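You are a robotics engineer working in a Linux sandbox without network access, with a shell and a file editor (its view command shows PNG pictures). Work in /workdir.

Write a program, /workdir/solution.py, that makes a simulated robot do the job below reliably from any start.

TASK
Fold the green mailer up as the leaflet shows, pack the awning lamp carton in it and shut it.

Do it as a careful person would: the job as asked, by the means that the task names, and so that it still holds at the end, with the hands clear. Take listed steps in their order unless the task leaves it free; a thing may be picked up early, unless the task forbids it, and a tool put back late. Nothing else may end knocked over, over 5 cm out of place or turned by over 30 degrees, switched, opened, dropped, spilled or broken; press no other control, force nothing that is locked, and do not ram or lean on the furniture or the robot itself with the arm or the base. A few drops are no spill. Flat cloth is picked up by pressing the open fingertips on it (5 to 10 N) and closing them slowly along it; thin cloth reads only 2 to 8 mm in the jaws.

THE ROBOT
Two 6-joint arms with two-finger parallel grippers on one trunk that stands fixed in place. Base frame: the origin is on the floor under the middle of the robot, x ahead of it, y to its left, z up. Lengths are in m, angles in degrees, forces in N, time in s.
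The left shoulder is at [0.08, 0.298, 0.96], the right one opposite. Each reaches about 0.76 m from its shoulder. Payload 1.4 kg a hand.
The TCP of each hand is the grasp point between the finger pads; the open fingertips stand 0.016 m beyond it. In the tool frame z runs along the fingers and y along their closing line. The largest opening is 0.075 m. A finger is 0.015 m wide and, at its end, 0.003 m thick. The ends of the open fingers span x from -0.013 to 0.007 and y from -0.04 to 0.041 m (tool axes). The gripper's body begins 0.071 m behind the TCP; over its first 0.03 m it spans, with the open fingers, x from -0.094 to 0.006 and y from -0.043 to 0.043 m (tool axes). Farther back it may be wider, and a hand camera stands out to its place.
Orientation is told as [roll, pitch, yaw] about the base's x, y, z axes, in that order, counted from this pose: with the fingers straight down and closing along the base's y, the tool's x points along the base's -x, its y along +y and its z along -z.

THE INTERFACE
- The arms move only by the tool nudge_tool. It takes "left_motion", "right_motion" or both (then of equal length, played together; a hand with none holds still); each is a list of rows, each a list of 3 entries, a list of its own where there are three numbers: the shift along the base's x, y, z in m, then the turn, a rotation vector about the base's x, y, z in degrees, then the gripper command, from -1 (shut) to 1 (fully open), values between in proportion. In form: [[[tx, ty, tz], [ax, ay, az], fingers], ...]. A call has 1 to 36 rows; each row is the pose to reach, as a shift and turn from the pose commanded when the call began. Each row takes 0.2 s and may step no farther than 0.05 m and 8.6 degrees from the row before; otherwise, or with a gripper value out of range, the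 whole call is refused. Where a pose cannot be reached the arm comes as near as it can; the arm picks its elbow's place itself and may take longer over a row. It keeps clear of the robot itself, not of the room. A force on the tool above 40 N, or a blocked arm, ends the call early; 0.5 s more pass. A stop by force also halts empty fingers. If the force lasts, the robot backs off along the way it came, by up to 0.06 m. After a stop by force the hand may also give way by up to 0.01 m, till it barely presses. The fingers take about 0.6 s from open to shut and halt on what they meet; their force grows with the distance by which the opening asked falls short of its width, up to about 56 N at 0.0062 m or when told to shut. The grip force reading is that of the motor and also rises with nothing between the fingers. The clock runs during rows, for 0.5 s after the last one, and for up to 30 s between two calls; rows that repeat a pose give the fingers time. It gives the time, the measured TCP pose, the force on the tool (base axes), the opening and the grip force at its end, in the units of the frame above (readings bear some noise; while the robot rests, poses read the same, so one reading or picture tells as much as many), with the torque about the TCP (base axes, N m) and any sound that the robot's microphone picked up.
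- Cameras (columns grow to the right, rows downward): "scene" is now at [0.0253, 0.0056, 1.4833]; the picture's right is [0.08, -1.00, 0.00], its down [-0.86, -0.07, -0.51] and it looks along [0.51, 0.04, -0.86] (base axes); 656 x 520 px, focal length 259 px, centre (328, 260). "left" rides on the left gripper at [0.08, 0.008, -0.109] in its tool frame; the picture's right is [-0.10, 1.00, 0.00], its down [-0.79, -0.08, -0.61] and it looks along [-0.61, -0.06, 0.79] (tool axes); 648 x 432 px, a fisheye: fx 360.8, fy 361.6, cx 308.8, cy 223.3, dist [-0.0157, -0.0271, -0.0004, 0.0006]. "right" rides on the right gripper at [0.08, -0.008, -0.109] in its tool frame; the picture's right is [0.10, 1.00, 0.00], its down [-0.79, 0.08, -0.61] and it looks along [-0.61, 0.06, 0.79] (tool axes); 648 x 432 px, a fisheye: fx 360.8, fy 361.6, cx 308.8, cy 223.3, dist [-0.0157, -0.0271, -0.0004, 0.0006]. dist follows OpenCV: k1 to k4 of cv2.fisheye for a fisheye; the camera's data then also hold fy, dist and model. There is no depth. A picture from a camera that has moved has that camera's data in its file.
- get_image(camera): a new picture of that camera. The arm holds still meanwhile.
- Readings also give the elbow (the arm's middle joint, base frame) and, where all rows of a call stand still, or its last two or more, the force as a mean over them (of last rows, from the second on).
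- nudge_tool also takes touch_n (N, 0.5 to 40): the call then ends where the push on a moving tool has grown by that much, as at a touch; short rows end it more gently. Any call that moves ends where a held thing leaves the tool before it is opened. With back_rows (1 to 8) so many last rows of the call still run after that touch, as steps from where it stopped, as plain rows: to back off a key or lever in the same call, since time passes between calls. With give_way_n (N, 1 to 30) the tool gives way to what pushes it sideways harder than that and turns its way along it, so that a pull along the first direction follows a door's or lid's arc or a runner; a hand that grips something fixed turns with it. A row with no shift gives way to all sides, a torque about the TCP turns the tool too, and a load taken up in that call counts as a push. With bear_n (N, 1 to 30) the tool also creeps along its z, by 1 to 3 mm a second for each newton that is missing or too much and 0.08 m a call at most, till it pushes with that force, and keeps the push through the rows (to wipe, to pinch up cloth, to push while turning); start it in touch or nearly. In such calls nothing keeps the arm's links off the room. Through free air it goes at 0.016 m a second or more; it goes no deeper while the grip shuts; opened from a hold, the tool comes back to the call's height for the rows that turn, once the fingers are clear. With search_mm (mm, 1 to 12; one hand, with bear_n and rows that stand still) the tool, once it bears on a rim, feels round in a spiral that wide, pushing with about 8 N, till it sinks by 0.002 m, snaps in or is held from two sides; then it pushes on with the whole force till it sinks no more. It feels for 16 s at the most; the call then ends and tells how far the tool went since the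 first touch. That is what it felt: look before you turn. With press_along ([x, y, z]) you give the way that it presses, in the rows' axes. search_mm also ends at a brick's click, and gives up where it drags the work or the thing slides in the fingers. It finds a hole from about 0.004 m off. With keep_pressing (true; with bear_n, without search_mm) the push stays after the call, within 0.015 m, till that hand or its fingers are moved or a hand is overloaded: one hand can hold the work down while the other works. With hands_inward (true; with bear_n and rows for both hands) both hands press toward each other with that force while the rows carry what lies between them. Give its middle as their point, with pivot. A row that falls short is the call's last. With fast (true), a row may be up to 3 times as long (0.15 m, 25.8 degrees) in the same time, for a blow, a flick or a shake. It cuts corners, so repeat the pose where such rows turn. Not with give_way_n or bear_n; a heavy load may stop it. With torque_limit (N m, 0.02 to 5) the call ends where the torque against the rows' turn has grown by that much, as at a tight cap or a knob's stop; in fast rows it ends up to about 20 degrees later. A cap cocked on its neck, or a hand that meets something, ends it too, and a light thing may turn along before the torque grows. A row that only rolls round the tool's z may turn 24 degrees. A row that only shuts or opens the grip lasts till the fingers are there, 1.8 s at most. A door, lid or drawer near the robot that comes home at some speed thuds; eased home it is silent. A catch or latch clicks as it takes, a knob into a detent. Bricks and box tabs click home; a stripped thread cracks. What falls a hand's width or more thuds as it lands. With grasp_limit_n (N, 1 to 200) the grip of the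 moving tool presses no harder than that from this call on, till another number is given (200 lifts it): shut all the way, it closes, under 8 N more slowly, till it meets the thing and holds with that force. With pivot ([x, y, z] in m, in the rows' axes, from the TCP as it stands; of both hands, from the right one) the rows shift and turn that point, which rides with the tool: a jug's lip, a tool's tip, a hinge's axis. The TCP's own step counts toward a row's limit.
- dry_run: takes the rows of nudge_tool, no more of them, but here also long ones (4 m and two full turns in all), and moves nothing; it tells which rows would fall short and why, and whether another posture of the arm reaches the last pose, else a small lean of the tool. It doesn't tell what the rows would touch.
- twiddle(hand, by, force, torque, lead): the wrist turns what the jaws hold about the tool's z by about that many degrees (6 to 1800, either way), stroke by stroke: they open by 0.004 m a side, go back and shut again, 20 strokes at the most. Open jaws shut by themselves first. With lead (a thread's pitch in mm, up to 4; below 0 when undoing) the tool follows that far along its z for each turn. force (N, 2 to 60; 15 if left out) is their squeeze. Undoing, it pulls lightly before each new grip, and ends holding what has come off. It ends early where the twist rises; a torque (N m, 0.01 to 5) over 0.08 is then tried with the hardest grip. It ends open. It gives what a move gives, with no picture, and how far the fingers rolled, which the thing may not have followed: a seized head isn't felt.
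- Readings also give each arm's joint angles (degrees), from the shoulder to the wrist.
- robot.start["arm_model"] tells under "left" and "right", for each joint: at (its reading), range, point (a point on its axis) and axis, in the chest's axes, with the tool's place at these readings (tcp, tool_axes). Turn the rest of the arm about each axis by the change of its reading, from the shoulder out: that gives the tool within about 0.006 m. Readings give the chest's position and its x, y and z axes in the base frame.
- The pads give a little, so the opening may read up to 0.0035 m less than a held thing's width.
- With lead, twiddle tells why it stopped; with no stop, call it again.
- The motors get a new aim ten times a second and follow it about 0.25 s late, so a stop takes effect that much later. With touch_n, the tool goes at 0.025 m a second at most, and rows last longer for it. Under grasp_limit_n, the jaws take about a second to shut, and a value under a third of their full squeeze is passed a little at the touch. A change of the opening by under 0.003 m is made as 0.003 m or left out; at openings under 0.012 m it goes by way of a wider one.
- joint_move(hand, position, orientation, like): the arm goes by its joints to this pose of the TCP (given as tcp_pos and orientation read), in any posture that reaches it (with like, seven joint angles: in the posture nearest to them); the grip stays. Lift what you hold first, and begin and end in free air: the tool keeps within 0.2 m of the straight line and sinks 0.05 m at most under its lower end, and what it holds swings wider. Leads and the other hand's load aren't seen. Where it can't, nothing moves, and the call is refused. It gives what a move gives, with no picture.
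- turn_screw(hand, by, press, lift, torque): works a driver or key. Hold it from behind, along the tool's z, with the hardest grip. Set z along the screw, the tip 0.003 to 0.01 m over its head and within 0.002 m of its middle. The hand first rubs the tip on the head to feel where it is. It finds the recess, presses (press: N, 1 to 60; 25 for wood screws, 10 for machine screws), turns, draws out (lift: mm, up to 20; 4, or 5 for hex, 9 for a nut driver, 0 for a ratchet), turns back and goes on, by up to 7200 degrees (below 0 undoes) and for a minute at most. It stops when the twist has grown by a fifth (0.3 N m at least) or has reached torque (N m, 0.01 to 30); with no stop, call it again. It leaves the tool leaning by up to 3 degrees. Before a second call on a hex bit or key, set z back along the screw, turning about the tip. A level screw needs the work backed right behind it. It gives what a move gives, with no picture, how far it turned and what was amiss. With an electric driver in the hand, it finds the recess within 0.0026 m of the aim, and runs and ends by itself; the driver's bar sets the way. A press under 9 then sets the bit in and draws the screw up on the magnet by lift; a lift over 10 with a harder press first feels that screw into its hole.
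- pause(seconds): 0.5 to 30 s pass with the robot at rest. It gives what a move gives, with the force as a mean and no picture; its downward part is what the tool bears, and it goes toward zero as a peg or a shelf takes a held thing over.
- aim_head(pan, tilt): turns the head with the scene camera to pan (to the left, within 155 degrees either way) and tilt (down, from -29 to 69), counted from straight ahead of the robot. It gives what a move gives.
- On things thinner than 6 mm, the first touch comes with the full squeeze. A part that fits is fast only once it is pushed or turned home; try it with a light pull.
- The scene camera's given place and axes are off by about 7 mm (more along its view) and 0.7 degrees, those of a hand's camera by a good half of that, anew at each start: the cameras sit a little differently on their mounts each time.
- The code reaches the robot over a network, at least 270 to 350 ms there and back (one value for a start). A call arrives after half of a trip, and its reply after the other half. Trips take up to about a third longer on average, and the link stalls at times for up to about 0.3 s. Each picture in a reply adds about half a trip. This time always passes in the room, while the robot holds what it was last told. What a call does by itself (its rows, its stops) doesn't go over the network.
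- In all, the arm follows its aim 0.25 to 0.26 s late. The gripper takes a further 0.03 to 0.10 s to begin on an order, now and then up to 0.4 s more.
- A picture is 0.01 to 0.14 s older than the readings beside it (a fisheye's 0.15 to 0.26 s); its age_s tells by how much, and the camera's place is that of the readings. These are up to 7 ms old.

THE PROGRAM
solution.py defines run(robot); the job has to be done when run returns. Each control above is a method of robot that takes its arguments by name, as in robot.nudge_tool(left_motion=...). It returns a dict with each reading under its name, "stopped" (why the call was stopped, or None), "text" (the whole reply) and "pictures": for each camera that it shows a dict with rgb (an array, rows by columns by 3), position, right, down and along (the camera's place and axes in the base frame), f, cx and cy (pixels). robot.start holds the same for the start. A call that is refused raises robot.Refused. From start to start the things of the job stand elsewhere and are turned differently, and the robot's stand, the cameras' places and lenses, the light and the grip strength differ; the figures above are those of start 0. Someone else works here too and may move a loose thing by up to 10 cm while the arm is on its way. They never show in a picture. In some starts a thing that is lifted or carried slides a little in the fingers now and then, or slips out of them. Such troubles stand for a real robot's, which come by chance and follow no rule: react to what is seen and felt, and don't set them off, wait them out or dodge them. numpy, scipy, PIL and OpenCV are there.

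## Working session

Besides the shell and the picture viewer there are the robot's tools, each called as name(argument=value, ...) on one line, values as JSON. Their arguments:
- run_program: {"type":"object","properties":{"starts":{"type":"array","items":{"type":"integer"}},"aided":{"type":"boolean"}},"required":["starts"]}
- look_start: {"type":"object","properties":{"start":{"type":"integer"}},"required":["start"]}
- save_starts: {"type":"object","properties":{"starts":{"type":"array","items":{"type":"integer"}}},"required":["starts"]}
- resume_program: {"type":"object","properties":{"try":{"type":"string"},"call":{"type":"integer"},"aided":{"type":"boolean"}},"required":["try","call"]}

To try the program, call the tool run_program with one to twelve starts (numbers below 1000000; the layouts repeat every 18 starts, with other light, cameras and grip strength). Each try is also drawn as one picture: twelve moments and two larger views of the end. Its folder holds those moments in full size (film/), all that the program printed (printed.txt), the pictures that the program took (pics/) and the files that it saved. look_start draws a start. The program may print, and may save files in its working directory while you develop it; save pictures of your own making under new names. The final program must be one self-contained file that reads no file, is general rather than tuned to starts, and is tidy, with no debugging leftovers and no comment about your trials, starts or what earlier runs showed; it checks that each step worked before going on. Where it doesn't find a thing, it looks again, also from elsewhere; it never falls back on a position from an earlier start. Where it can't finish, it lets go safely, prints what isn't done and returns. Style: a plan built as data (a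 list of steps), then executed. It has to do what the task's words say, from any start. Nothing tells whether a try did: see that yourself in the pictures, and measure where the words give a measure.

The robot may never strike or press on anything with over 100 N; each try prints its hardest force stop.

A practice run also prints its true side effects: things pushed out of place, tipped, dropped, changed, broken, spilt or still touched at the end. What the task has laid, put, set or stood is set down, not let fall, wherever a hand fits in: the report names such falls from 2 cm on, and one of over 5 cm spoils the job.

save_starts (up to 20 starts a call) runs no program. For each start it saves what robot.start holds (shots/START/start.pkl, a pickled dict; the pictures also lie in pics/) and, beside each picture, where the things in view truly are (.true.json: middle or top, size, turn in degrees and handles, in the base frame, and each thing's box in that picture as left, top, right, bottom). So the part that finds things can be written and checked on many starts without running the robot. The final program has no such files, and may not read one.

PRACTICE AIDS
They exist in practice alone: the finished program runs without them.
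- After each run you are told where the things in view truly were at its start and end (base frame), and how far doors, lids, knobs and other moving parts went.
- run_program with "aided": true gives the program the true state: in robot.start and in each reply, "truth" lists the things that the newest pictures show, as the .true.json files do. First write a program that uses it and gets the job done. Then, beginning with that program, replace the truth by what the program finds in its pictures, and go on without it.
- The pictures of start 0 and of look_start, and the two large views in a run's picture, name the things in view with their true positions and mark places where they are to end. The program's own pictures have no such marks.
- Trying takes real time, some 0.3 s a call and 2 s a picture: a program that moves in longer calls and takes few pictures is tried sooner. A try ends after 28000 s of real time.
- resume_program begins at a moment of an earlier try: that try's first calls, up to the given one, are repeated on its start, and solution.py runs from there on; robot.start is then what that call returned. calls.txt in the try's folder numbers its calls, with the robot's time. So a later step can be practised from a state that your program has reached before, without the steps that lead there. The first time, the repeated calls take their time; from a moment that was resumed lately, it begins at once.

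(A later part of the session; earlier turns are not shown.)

```bash
cd /workdir; wc -l src/*.py exp/job.py exp/steps.py exp/m5.py sim/*.py
```

```text
   38 src/body.py
   35 src/cam.py
  128 src/fit.py
  133 src/kin.py
   67 src/model.py
  139 src/motion.py
   48 src/mount.py
   80 exp/job.py
  459 exp/steps.py
   27 exp/m5.py
   15 sim/run.py
  200 sim/world.py
 1369 total
```

```bash
cd /workdir; cat exp/steps.py
```

```text
def crease(name, angles={}):
    """A panel's crease in the mailer's frame: a point on it, and its direction."""
    parent, point, axis, _ = PANELS[name]
    M = fold(angles)[parent]
    return apply(M, vec(*point, CARD / 2)), M[:3, :3] @ vec(*axis, 0)


def steps(a, b, size):
    return np.linspace(a, b, int(np.ceil(abs(b - a) / size)) + 1)[1:]


def along(w, distance):
    return w.but(shift=distance * w.T[:3, 2])


def slack(w):
    return w.but(push=(0, 0, 0), twist=(0, 0, 0))


def place_at(x, y, yaw):
    return pose(rz(np.radians(yaw)), (x, y, 0.74))


def rim_planes(outline):
    corners = cv2.convexHull(np.float32(outline))[:, 0].astype(float)
    edges = np.roll(corners, -1, 0) - corners
    normals = edges[:, ::-1] * (1, -1) / np.linalg.norm(edges, axis=1, keepdims=True)
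    return normals, np.sum(normals * corners, 1)


RIMS = {name: rim_planes(panel[3]) for name, panel in PANELS.items()}


def beside(name, points):
    """How far outside a panel's rim points of the flat blank lie; below 0 on the panel."""
    return (points[:, :2] @ RIMS[name][0].T - RIMS[name][1]).max(1)


def card_clearance(placed, points):
    """How far points lie from the nearest panel."""
    local = {name: apply(inverse(M), points) for name, M in placed.items()}
    return np.min([np.hypot(np.maximum(beside(name, p), 0), p[:, 2] - CARD / 2) for name, p in local.items()], 0) - CARD / 2


def room(job, arm, w, placed=None, whole=False):
    """How much room an arm has at a way: to its joints' limits, the robot's body, the table, the other arm and the card."""
    q, turning = solve(arm.side, job.box @ w.T)
    read, other = q - arm.offset + arm.strain(q, w.carried(job.box)), job.other(arm)
    centres, as_read = balls(arm.side, q, w.opening), balls(arm.side, read, w.opening)
    radius = BALL_RADIUS - (0 if whole else WORKING)
    found = [0.15 * min(turning, (read - JOINT_LOW).min(), (JOINT_HIGH - read).min(), 1.35 - abs(q[4])), body_clearance(arm.side, as_read),
             (centres[:, 2] - radius - job.box[2, 3]).min(), arm_clearance(as_read, balls(other.side, other.aim, other.opening))]
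    if placed:
        found.append((card_clearance(placed, apply(inverse(job.box), centres)) - radius).min())
    return min(found)


def first_with_room(job, arm, options, make, need=0.012):
    """The first option whose ways leave the arm room enough, else the one that leaves most.
    `make` gives an option's ways, each with the crease angles that have changed by then."""
    rooms = []
    for option in options:
        rooms.append(min(room(job, arm, w, fold({**job.angle, **angles})) for w, angles in make(option)))
        if rooms[-1] >= need:
            break
    if max(rooms) < need or len(rooms) > 1: print('   option', int(np.argmax(rooms)), 'of', len(options), round(max(rooms), 3))
    return options[int(np.argmax(rooms))]


def by_joints(job, arm, a, b):
    """Ways from one way to another with the tool's place going straight and the wrist's joints turning evenly."""
    qa, qb = (solve(arm.side, job.box @ w.T)[0] for w in (a, b))
    count = int(max(gap(a.T, b.T)[0] / 0.045, np.abs(qb - qa).max() / 0.135)) + 1
    return [Way(pose(job.box[:3, :3].T @ forward(arm.side, qa + t * (qb - qa))[:3, :3], a.toward(b, t).T[:3, 3]),
                a.toward(b, t).opening) for t in np.arange(1, count + 1) / count]


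def travel(job, arm, goal):
    """Takes the hand through free air, by the shortest of some detours that keeps it clear of everything."""
    if goal.opening < arm.opening - 0.01:
        job.go(arm, slack(job.now(arm)).but(opening=goal.opening), grip=200)
    here, placed = slack(job.now(arm)), fold(job.angle)

    def lifted(w, height, shift):
        return w.but(shift=UP * max(0, height - w.T[2, 3]) + shift)

    shifts = [vec(0, 0, 0), -0.05 * AWAY, 0.07 * arm.out - 0.03 * AWAY, 0.04 * AWAY]
    routes = [[here, lifted(here, h, a), lifted(goal, h, b), goal] for h in (0.08, 0.12, 0.16, 0.2, 0.25) for a in shifts for b in shifts]
    routes.sort(key=lambda r: sum(gap(a.T, b.T)[0] for a, b in zip(r, r[1:])))
    ends = [(w.T[:3, 3], room(job, arm, w, placed, True)) for w in (here, goal)]
    best, most = None, -np.inf
    for route in routes:
        path, spare = [w for a, b in zip(route, route[1:]) for w in by_joints(job, arm, a, b)], 0.0
        for w in path:
            need = min([0.025] + [free - 0.002 + 0.15 * np.linalg.norm(w.T[:3, 3] - p) for p, free in ends])
            spare = min(spare, room(job, arm, w, placed, True) - need)
            if spare <= most:
                break
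        if spare > most:
            best, most = path, spare
        if most == 0:
            break
    if most < 0 or min(f for _, f in ends) < 0.005: print('   travel spare', round(most, 3), [round(f, 3) for _, f in ends])
    job.go(arm, *best, step=0.047, degrees=8.2)


def park(job, arm):
    job.refresh()
    travel(job, arm, way(vec(0.3, -0.46 * MIRROR[arm.side], 0.95), leaning(vec(-1, 0, 0), 0, vec(-1, 0, 0)), OPEN).carried(inverse(job.box)))


def pry_way(name, option, z, lean, push=(0, 0, 0), opening=OPEN, inward=0.0):
    """The open hand over a flat panel, one fingertip just short of its crease and the other just beyond its end."""
    root, out, length, camera = STARTS[name]
    a = np.radians(option[1])
    return way(root + (length + 0.006 - OPEN + inward) * out + (z + 0.006 * abs(np.sin(a))) * UP, leaning(out, lean, camera) @ ry(-a), opening, -out, push=push)


def pry_option(job, arm, name):
    return first_with_room(job, arm, [(tilt, slant) for tilt in (38, 33) for slant in range(0, 41, 4)], lambda o: [
        (pry_way(name, o, z, lean, -f * UP), {}) for z, lean, f in ((0.06, 3, 0), (0, 3, 0), (0, 3, 11), (0, -o[0], 11), (0.04, -o[0], 0))])


def pry(job, arm, name, again=2):
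    """Starts a flat panel: one finger holds its root down, the other lifts its end by friction."""
    job.refresh()
    _, out, length, _ = STARTS[name]
    option, variant = pry_option(job, arm, name), job.memo.get('variant', 0)

    def at(*args, **more):
        return pry_way(name, option, *args, **more)

    level = 3.0
    travel(job, arm, at(0.05, level))
    job.look(arm)
    job.go(arm, at(0.022, level), step=0.02)
    job.look(arm)
    press = -min(15, *(0.054 / give(job, arm, at(0, a), UP) for a in (level, -option[0]))) * UP
    for _ in range(2):
        if job.go(arm, at(0.009, level), *[at(CARD, level, t * press) for t in (0, 0.2, 0.45, 0.7, 1, 1)], step=0.0035, must=False):
            break
    job.show('landed')
    if variant == 0:
        job.go(arm, *[at(CARD, a, press, length - 0.003, 0.003) for a in (1.2, 1.2, 0.6, 0.6)], grip=200)
        job.show('narrowed')
        leans, inward = [0, -1.5, *np.linspace(-4, -option[0], 10)], 0.005
    else:
        leans, inward = [*np.arange(level, -2, -0.4), -2.8, -4, -5.7, *np.linspace(-8, -option[0], 10)], 0.003
    job.go(arm, *[at(CARD + 0.0025 * np.sin(np.radians(max(0, -a))), a, press, length, inward).but(opening=0) for a in leans], grip=round(-0.42 * press[2], 1), must=False)
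    print('   press', press[2].round(1), option, variant)
    job.show('tilted')
    here = job.now(arm).but(opening=OPEN)
    here = here.but(shift=(OPEN - arm.opening + 0.004) / 2 * np.sign(here.T[:3, 1] @ out) * here.T[:3, 1])
    job.go(arm, here.but(push=0.5 * here.push), slack(here).but(shift=0.005 * UP), slack(here).but(shift=0.04 * UP), at(0.07, -10), grip=200)
    job.show('pried')
    job.refresh()
    if job.angle[name] < 8 and again:
        job.memo['variant'] = 1 - variant
        return pry(job, arm, name, again - 1)
    job.expect(job.angle[name] > 8, 'pry')


# Where a flat panel is started: a point on its crease, the way to its end, its length, and the camera's side.
STARTS = {"front": (vec(-0.035, -HALF_V, 0), -AWAY, 0.0629, -RIGHT),
          **{f"{side} inner": (s * INNER_U * RIGHT, s * RIGHT, 0.061, -AWAY) for side, s in MIRROR.items()},
          **{f"{side} wing": (vec(s * WING_U, 0.208, 0), s * RIGHT, 0.0542, -AWAY) for side, s in MIRROR.items()}}


def hold(job, arm, spot, postures, force=10, against=(0, 0, 0), opening=0, ahead={}):
    """Presses the floor down with the fingertips; a posture is (bearing of the camera from the robot's side outward, lean)."""
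    job.refresh()

    def make(posture):
        a = np.radians(posture[0])
        camera = np.sin(a) * arm.out - np.cos(a) * AWAY
        return way(spot + 0.004 * UP, leaning(camera, posture[1], camera), opening)

    w = make(first_with_room(job, arm, postures, lambda p: [(make(p), ahead), (make(p).but(shift=0.08 * UP), {})]))
    force = min(force, 0.055 / give(job, arm, w, UP))
    travel(job, arm, w.but(shift=0.07 * UP))
    job.look(arm)
    job.go(arm, w.but(shift=0.016 * UP, pace=0.025), w.but(pace=GENTLE), *[w.but(push=-f * force * UP) for f in (0.1, 0.3, 0.6, 1)],
           w.but(push=force * (0.22 * vec(*against) - UP)))
    job.show('holds')


def let_go(job, arm):
    here = job.now(arm)
    free = slack(here)
    top = first_with_room(job, arm, [free.but(shift=h * UP + d * (arm.out - AWAY)) for h in (0.12, 0.09, 0.06) for d in (0, 0.02)], lambda w: [(w, {})])
    job.go(arm, here.but(push=0.5 * here.push), free, free.but(shift=0.03 * UP), top)


def spring(name, angle, start=0.0):
    """The moment with which a crease resists when it is folded on from where it rested."""
    length = {"front": 0.21, "back": 0.21, "lid": 0.19, "flap": 0.185, "ear": 0.058, "outer": 0.133, "top": 0.127, "wing": 0.12, "inner": 0.127}
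    sense = np.sign(angle - start)
    bent = sense * angle - max(sense * start, 0.59 * (sense * angle - 15))
    return sense * STIFFNESS * length[name.split()[-1]] * np.radians(bent + min(5, bent))


STIFFNESS = 1.0
FINGER_PROFILE = np.array([(-0.07, -0.094, 0.027), (-0.055, -0.075, 0.025), (-0.033, -0.045, 0.016), (-0.0111, -0.026, 0.0073), (0.016, -0.0076, 0.0025)])
SHUT_FINGERS = np.array([(x, side * np.interp(z, *FINGER_PROFILE[:, [0, 2]].T), z - TIP) for z in np.linspace(-0.07, 0.016, 44)
                         for x in np.linspace(np.interp(z, *FINGER_PROFILE[:, :2].T), 0.006, 9) for side in (-1, 1)])


def behind(names, angles, point, R):
    """Where the tip of shut fingers is when they touch panels from outside, as near to a point of the first as can be."""
    placed = fold(angles)
    tip, normal = apply(placed[names[0]], point), placed[names[0]][:3, 2]
    sunk = 0.0
    for name in names:
        points = apply(inverse(placed[name]), tip + SHUT_FINGERS @ R.T)
        sunk = max([sunk, *points[beside(name, points) < 0, 2]])
    return tip - sunk * normal, normal


def fold_along(job, arm, at, stages, fine):
    """Follows a course in stages; `at` gives a loaded way and the direction in which it advances.
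    Where the hand trails, the card is stiffer than thought, and it pushes harder."""
    gain = 1.0

    def scaled(x):
        w, onward = at(x)
        return w.but(push=w.push + (gain - 1) * (w.push @ onward) * onward)

    for a, b in zip(stages, stages[1:]):
        if not job.go(arm, *map(scaled, steps(a, b, fine)), step=0.015, must=False):
            job.show('cut short')
            return
        for _ in range(3):
            goal, onward = at(b)
            short = (goal.T - inverse(job.box) @ arm.measured())[:3, 3] @ onward
            J = onward @ job.box[:3, :3].T @ jacobian(arm.side, arm.joints + arm.offset)[:3]
            missing = short / (J / JOINT_STIFFNESS @ J)
            gain = np.clip(gain + np.clip(0.8 * missing / max(3, goal.push @ onward), 0, 0.25), 0.8, 1.8)
            job.show('stage'); print('      to', round(b), 'short', round(short * 1e3, 1), 'gain', round(gain, 2), 'ff', job.now(arm).push.round(1), 'lag', round(gap(arm.command, forward(arm.side, arm.joints))[0], 3))
            if short < 0.004:
                break
            if not job.go(arm, job.now(arm).toward(scaled(b), 0.5), scaled(b), must=False):
                return


def sweep(job, arm, name, near, far, postures, to, also=(), wait=0, slant=0):
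    """Shut fingers get behind a panel and fold it. They touch at `near`, or toward `far` while the table is in the way."""
    job.refresh()
    pivot, axis = crease(name, job.angle)

    def at(angle, R, loaded=True):
        R = R @ ry(-np.radians(slant) * (angle - start) / (to - start))
        angles = {**job.angle, name: angle}
        edge = end_at(angle)
        lowest = 0.005 + (0.85 * (end_at(min(angle, 60))[2] - end_at(start)[2]) if angle < 90 and flat else 0)
        for t in np.linspace(0, 1, 25):
            aimed = vec(*near, 0) * (1 - t) + t * vec(*far, 0)
            tip, normal = behind((name, *also), angles, aimed, R)
            if tip[2] >= lowest:
                break
        on_edge = np.clip(normal @ R[:, 2] / -0.3, 0, 1)
        toward = unit(normal - 0.65 * on_edge * (normal @ R[:, 2]) * R[:, 2])
        lever = max(np.cross(tip + on_edge * (edge - tip) - pivot, toward) @ axis, 0.03)
        return way(np.maximum(tip, (-1, -1, 0.004)), R, 0, push=loaded * toward * spring(name, angle, start) / lever)

    def end_at(angle):
        return apply(fold({**job.angle, name: angle})[(name, *also)[-1]], vec(*far, 0))

    start = job.angle[name]
    M = fold(job.angle)[name]
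    outward = M[:3, :3] @ unit(vec(*far, 0) - vec(*near, 0))
    flat = M[2, 2] > 0.85
    aside = unit(outward * (1, 1, 0)) if flat else unit(0.6 * outward - M[:3, 2] * (1, 1, 0))
    k = first_with_room(job, arm, range(len(postures)), lambda k: [w for R in [postures[k]] for w in (
        (at(start, R).but(shift=0.018 * aside), {}), (at(start, R).but(shift=0.018 * aside + 0.05 * UP), {}),
        *[(at(a, R), {name: a}) for a in np.linspace(start, to, 5)])], need=0.012)
    R = postures[k]
    under = at(start, R, False)
    travel(job, arm, under.but(shift=0.018 * aside + 0.05 * UP))
    job.look(arm)
    approach = [under.but(shift=a * aside + b * UP, pace=c) for a, b, c in ((0.018, 0.015, STEADY), (0.013, 0.003, GENTLE), (0, 0, 0.006))]
    if flat:
        approach = slip_under(under, aside)
    job.go(arm, *approach, *[at(a, R) for a in steps(start, start + 20, 7)], step=0.015)
    job.show('started')
    fold_along(job, arm, lambda a: (at(a, R), unit(at(a, R).push)), [start + 20, *np.arange(to, start + 40, -35)[::-1]], 7)
    job.show('swept')
    if wait:
        job.note(job.robot.pause(seconds=wait))
    rest = rest_after(to) - 10
    free = at(rest, R, False)
    job.go(arm, *[at(a, R, False) for a in steps(to, rest, 25)], along(free, -0.03).but(shift=0.01 * UP), along(free, -0.04).but(shift=0.06 * UP), step=0.02)
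    job.show('left')


def slanted(R, slants):
    return [R @ ry(-np.radians(a)) for a in slants]


# The course of a roll: all three creases together, the outer wall, the hand's lean, its push inward and down.
ROLL = np.array([(100, 30, 55, 0.3, 0), (140, 55, 55, 0.5, 0), (158, 72, 48, 1.2, 0.3), (178, 91, 30, 2.2, 0.8),
                 (205, 91, 18, 1, 1.8), (235, 91, 0, 0, 2), (270, 91, 0, 0, 2)])


def roll(job, arm, stay, v=-0.012):
    """One finger rolls the inner wall over the ears and down while the other raises the outer wall; then they squeeze it home."""
    job.refresh()
    names = outer, top, inner = [f"{arm.side} {n}" for n in ("outer", "top", "inner")]
    s, first = MIRROR[arm.side], vec(*(job.angle[n] for n in names))
    start = first.sum()

    def course(turned):
        return [np.interp(turned, ROLL[:, 0], column) for column in ROLL.T[1:]]

    def angles(turned):
        rise, done = course(turned)[0], min(1, (turned - start) / max(20, 150 - start))
        return dict(zip(names, (1 - done) * first * turned / start + done * vec(rise, (turned - rise) / 2, (turned - rise) / 2)))

    def at(turned, slant, loaded=True):
        _, lean, inward, down = course(turned)
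        R, placed = leaning(arm.out, lean, -AWAY) @ ry(-np.radians(slant)), fold(angles(turned))
        tip = behind([inner], angles(turned), vec(s * (INNER_U + 0.044), v, 0), R)[0]
        across = R[:, 1] * np.sign(R[:, 1] @ arm.out)
        to_wall = -apply(inverse(placed[outer]), tip)[2] / min(-1e-3, placed[outer][:3, 2] @ across)
        opening = np.interp(turned, (145, 165), (OPEN, min(OPEN, to_wall)))
        return way(tip, R, opening, -arm.out, push=-loaded * (inward * arm.out + down * UP))

    slant = first_with_room(job, arm, range(6, 35, 4), lambda g: [(at(start, g).but(shift=0.02 * arm.out), {})] + [
        (at(a, g), angles(a)) for a in (140, 160, 200, 235, 270)])
    beside_it = at(start, slant, False).but(shift=0.02 * arm.out)
    travel(job, arm, beside_it.but(shift=0.02 * arm.out + 0.03 * UP))
    job.look(arm)
    job.go(arm, beside_it, *[at(a, slant) for a in steps(start, 180, 7)], step=0.015, grip=20)
    job.show('over')
    job.go(arm, *[at(a, slant) for a in steps(180, 225, 6)], step=0.015)
    job.show('half')
    job.go(arm, *[at(a, slant) for a in steps(225, 270, 6)], *[at(270, slant).but(opening=0)] * 3, step=0.015)
    job.show('squeezed')
    job.expect(0.004 < arm.opening < 0.015, 'roll')
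    job.go(arm, *[at(270, slant).but(opening=0, push=-3 * UP)] * 2, grip=200)
    if not stay:
        unpinch(job, arm)


def slip_under(under, aside):
    """Ways by which shut fingers come down beside a raised edge and slide under it along the table."""
    low = under.but(shift=-0.002 * UP)
    return [under.but(shift=0.018 * aside + 0.015 * UP, pace=STEADY), low.but(shift=0.015 * aside, pace=GENTLE),
            low.but(shift=0.015 * aside, push=-1.5 * UP), low.but(push=-UP - aside, pace=0.005)]


def unpinch(job, arm):
    here = slack(job.now(arm))
    job.go(arm, here, here.but(opening=0.03), here.but(opening=0.03), along(here, -0.06).but(opening=0.03, shift=0.02 * UP), grip=200)
    job.show('let go')


def give(job, arm, w, direction):
    """How far the soft joints let the tool yield for each newton from a direction."""
    J = jacobian(arm.side, solve(arm.side, job.box @ w.T)[0])[:3]
    return np.linalg.norm((J / JOINT_STIFFNESS) @ J.T @ job.box[:3, :3] @ direction)


def relax(job, arm):
    """Takes the sideways strain out of an arm."""
    here = job.now(arm)
    job.go(arm, here.but(shift=(inverse(job.box) @ arm.measured() - here.T)[:3, 3] * (0.8, 0.8, 0)), step=0.01)


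def rest_after(angle):
    return 0.59 * max(0, angle - 15)


def stand_by(job, arm):
    """Lifts a hand and takes it aside, out of the other's way."""
    job.refresh()
    if arm.push.any():
        let_go(job, arm)
    travel(job, arm, way(0.24 * arm.out - 0.04 * AWAY + 0.15 * UP, leaning(arm.out - AWAY, 25, 0.3 * arm.out - AWAY), OPEN))


def pinching(name, angles, slant, opening=0.0, deep=0.024, aside=0.0):
    """A hand whose jaws have a side panel's end between them; with slant the wrist lies toward the robot."""
    root, out, length, camera = STARTS[name]
    M = fold(angles)[name]
    return way(apply(M, root + (length - deep) * out + aside * AWAY + CARD / 2 * UP), M[:3, :3] @ aim(-out, camera) @ ry(-np.radians(slant)), opening)


def pinch(job, arm, around, low=False):
    """Takes a panel between the jaws; one that lies low is scooped up."""
    around = around.but(opening=0.056 if low else 0.036)
    aside = unit(-around.T[:3, 2] * (1, 1, 0)) if low else -around.T[:3, 2]
    travel(job, arm, around.but(shift=0.03 * aside + 0.04 * UP if low else 0.07 * aside))
    job.look(arm)
    if low:
        lowest = around.T[2, 3] + TIP * around.T[2, 2] - 0.03 * abs(around.T[2, 1]) - 0.007 * abs(around.T[2, 0])
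        around = around.but(shift=(0.002 - lowest) * UP)
        job.go(arm, *slip_under(around, aside))
    else:
        job.go(arm, along(around, -0.04), around, step=0.02)
    job.go(arm, *[around.but(opening=0)] * 3, grip=200)
    job.show('pinched')
    job.expect(0.0005 < arm.opening < 0.006, 'pinch')
    job.refresh()


def drag(job, arm, name, goal):
    """Takes a started panel and draws the flat blank to a place by it."""
    job.refresh()
    moved = inverse(job.box) @ goal
    angle, slant = first_with_room(job, arm, [(a, g) for g in range(0, 41, 5) for a in (45, 52, 60)], lambda o: [
        (pinching(name, {**job.angle, name: o[0]}, o[1], 0.056).but(shift=h * UP).carried(M), {}) for h in (0, 0.04) for M in (np.eye(4), moved)])
    pinch(job, arm, pinching(name, {**job.angle, name: angle}, slant), True)
    shift_to(job, arm, goal)
    here, out = slack(job.now(arm)).but(opening=0.05), STARTS[name][1]
    job.go(arm, here, here.but(shift=0.025 * out + 0.015 * UP), here.but(shift=0.03 * out + 0.04 * UP))
    job.show('let go')


def shift_to(job, arm, goal):
    for _ in range(3):
        job.refresh()
        if gap(job.box, goal)[0] < 0.008 and gap(job.box, goal)[1] < 0.035:
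            break
        job.go(arm, job.now(arm).carried(inverse(job.box) @ goal), step=0.02)
        job.show('dragged')
    job.refresh()


def raise_back(job, arm, stages=(45, 70, 95, 120, 135, 148, 160), lid=32):
    """Carries the lid by a wing so that the back wall is folded over forward and the lid backward."""
    job.refresh()
    start = dict(job.angle)

    def angles(back):
        return {**start, "back": back, "lid": min(0.6 * back, lid) - back}

    def at(state, slant):
        return pinching(arm.side + " wing", state, slant, deep=0.04, aside=-0.04)

    def loaded(back):
        state = angles(back)
        w, (low, _), (high, _) = at(state, slant), crease("back", state), crease("lid", state)
        moments, onward = [spring(n, state[n], start[n]) for n in ("back", "lid")], np.cross(RIGHT, unit(high - low))
        push = (moments[0] - moments[1]) / WALL * onward
        twist = (moments[1] - np.cross(apply(w.T, vec(0, 0, TIP)) - high, push)[0]) * RIGHT
        return w.but(push=push - np.interp(back, (60, 90, 115, 140), (0, 1, 1, 0)) * AWAY, twist=twist), onward

    slant = first_with_room(job, arm, range(-21, 10, 3), lambda g: [(along(at(start, g), -0.07).but(opening=0.036), {}), (at(start, g).but(shift=0.01 * UP), {})] + [
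        (at(angles(a), g), angles(a)) for a in stages], 0.005)
    pinch(job, arm, at(start, slant))
    fold_along(job, arm, loaded, [start["back"], *stages], 4)
    job.show('swept')
    job.refresh()
    end = dict(job.angle)
    rest = {**end, "back": rest_after(end["back"]), "lid": -rest_after(-end["lid"])}
    job.go(arm, *[at({n: end[n] + t * (rest[n] - end[n]) for n in end}, slant) for t in steps(0, 1, 0.12)], step=0.02)
    job.show('rests')
```

```bash
cd /workdir; cat exp/m5.py; cat src/model.py
```

```text
def leave(job,arm): let_go(job,arm); park(job,arm)
def move_on(job,arm,goal):
    shift_to(job,arm,goal); unpinch(job,arm)
def plan(job):
    s=job.memo.setdefault('side','left' if job.box[1,3]>0 else 'right'); L=job.arms[s]; R=job.other(L); o=L.out; m=MIRROR[s]
    if 'variant' not in job.memo: job.memo['variant']=SIM.P.get('variant',0) if SIM else int(job.robot.start['pictures']['scene']['f']*10)%2
    W=(SIM and SIM.P.get('W')) or globals().get('WORK',(0.41,0.17,-90)); W=(W[0],-m*W[1],W[2] if m<0 else -180-W[2]); W1=((SIM and SIM.P.get('x1')) or globals().get('X1',0.295),*W[1:])
    across=[(b,l) for l in (25,35,45) for b in (90,70,50,30)]; far=[(b,l) for l in (40,35,46) for b in (90,70,50,30)]
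    def flap(a): g=MIRROR[a.side]; return (sweep,a,a.side+' outer',(g*0.158,-0.005),(g*0.238,-0.005),slanted(leaning(a.out,45,-AWAY),range(8,41,4)),92,(a.side+' top',a.side+' inner'))
    def front_ear(a): g=MIRROR[a.side]; return (sweep,a,a.side+' front ear',(g*0.148,-0.1),(g*0.166,-0.1),[leaning(a.out,l,c) for l in (15,25,35,5) for c in (a.out,a.out-0.5*AWAY,a.out-AWAY)],168)
    def back_ear(a): g=MIRROR[a.side]; return (sweep,a,a.side+' back ear',(g*0.147,0.1),(g*0.1665,0.1),[leaning(-AWAY+k*a.out,l,-AWAY+c*a.out) for l in (15,25,35) for k in (0.5,1,2,0) for c in (0,1,5)],168)
    def wing(a): g=MIRROR[a.side]; return (sweep,a,a.side+' wing',(g*0.134,0.208),(g*0.150,0.208),slanted(leaning(a.out,40,-AWAY),range(0,41,4)),170)
    def holder(a,u=0.02,v=-0.005,f=14,against=(0,0,0)): return (hold,a,u*a.out+v*AWAY,across,f,against)
    Z=(hold,R,-0.025*o-0.025*AWAY,[(90,30),(70,30),(90,40)],14,AWAY)
    return [(park,R),(pry,L,s+' inner'),(drag,L,s+' inner',place_at(*W1)),(pry,L,s+' wing'),(pry,L,R.side+' wing'),(stand_by,L),   #0..5
      holder(R,0.03,0.19,10),wing(L),(stand_by,R),holder(L,0.02,0.18,10),wing(R),(stand_by,L),                     #6..11
      Z,(raise_back,L),(let_go,R),(move_on,L,place_at(*W)),(park,R),                             #12..16
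      (pry,L,R.side+' inner'),(pry,L,'front'),(stand_by,L),                                      #17..19
      (hold,R,-0.05*o+0.014*AWAY,far,14),
      (sweep,L,'front',(-m*0.0,-0.116),(-m*0.0,-0.1285),[leaning(-AWAY,l,o) for l in (35,30,25,20,15,10)],160,(),0,38),
      front_ear(L),back_ear(L),(stand_by,R),(hold,L,0.045*o-0.005*AWAY,far,16),front_ear(R),back_ear(R),                                     #22..27
      flap(R),(roll,R,False),(stand_by,L),(hold,R,-0.045*o-0.005*AWAY,far,14),flap(L),(roll,L,False),(park,L),(leave,R)]                      #28..35
def main(job):
    P=plan(job); a,b=(SIM and SIM.P.get('range')) or globals().get('RANGE',(0,99))
    if SIM and a>0: park(job,job.arms['left']); park(job,job.arms['right'])
    for k,(f,*args) in list(enumerate(P))[a:b]:
        print('==',k,f.__name__,args[0].side,args[1] if len(args)>1 and isinstance(args[1],str) else ''); f(job,*args)


# The mailer's frame: origin on the table under the middle of its floor, u to the right, v toward the lid, z up.
CARD = 0.003
HALF_U, HALF_V, WALL = 0.1083, 0.0665, 0.063
EAR_U, WING_U, TOP_U, INNER_U, END_U = 0.105, 0.0965, 0.1713, 0.1782, 0.2392
LID_V, FLAP_V, END_V = 0.1294, 0.2591, 0.3153


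def both_halves(points):
    return points + [(-u, v) for u, v in points[::-1]]


def make_panels():
    """name: (parent, point on the crease, direction of the crease, outline in the flat blank)"""
    panels = {
        "floor": (None, (0, 0), (1, 0), both_halves([(HALF_U, -HALF_V), (HALF_U, HALF_V)])),
        "front": ("floor", (0, -HALF_V), (-1, 0), both_halves(
            [(0.003, -0.119), (0.008, -0.1225), (0.0108, -LID_V), (EAR_U, -LID_V), (EAR_U, -HALF_V)])),
        "back": ("floor", (0, HALF_V), (1, 0), both_halves([(EAR_U, HALF_V), (EAR_U, LID_V)])),
        "lid": ("back", (0, LID_V), (1, 0), both_halves([(WING_U, LID_V), (WING_U, FLAP_V)])),
        "flap": ("lid", (0, FLAP_V), (1, 0), both_halves(
            [(0.0925, FLAP_V), (0.0918, 0.299), (0.0888, 0.3065), (0.083, 0.3122), (0.075, END_V)])),
    }
    ear = [(EAR_U, 0.0695), (0.162, 0.0695), (0.1674, 0.0745), (0.1674, 0.1118), (0.145, 0.1243), (EAR_U, 0.1272)]
    wing = [(WING_U, 0.133), (0.106, 0.1343), (0.1175, 0.1408), (0.131, 0.155), (0.141, 0.170), (0.1507, 0.188),
            (0.1507, 0.233), (WING_U, 0.2527)]
    for side, s in MIRROR.items():
        def add(name, parent, crease, outline):
            panels[f"{side} {name}"] = (parent, (s * crease, 0), (0, -s), [(s * u, v) for u, v in outline])
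        add("front ear", "front", EAR_U, [(u, -v) for u, v in ear])
        add("back ear", "back", EAR_U, ear)
        add("outer", "floor", HALF_U, [(HALF_U, -HALF_V), (TOP_U, -HALF_V), (TOP_U, HALF_V), (HALF_U, HALF_V)])
        add("top", f"{side} outer", TOP_U, [(TOP_U, -0.0635), (INNER_U, -0.0635), (INNER_U, 0.0635), (TOP_U, 0.0635)])
        add("inner", f"{side} top", INNER_U, [(INNER_U, -0.0632), (END_U, -0.0602), (END_U, 0.0602), (INNER_U, 0.0632)])
        add("wing", "lid", WING_U, wing)
    return panels


PANELS = make_panels()


def fold(angles):
    """Where each panel of the flat blank gets to, for crease angles in degrees."""
    placed = {"floor": np.eye(4)}
    for name, (parent, point, axis, _) in PANELS.items():
        if parent:
            R, pivot = turn(vec(*axis, 0) * np.radians(angles.get(name, 0.0))), vec(*point, CARD / 2)
            placed[name] = placed[parent] @ pose(R, pivot - R @ pivot)
    return placed


def trace_outline(outline, step=0.005):
    """Points along an outline with the outward direction at each, and the closed outline in short pieces."""
    corners = np.array(outline, float)
    following = np.roll(corners, -1, 0)
    sense = np.sign(np.sum(corners[:, 0] * following[:, 1] - corners[:, 1] * following[:, 0]))
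    points, outward, ring = [], [], []
    for a, b in zip(corners, following):
        n, d = max(1, round(np.linalg.norm(b - a) / step)), unit(b - a)
        points += [a + (b - a) * (i + 0.5) / n for i in range(n)]
        outward += [sense * vec(d[1], -d[0])] * n
        ring += [a + (b - a) * i / n for i in range(0, n, 3)]
    return [np.column_stack([x, np.full(len(x), z)]) for x, z in ((points, CARD / 2), (outward, 0), (ring, CARD / 2))]


OUTLINES = {name: trace_outline(panel[3]) for name, panel in PANELS.items()}
```

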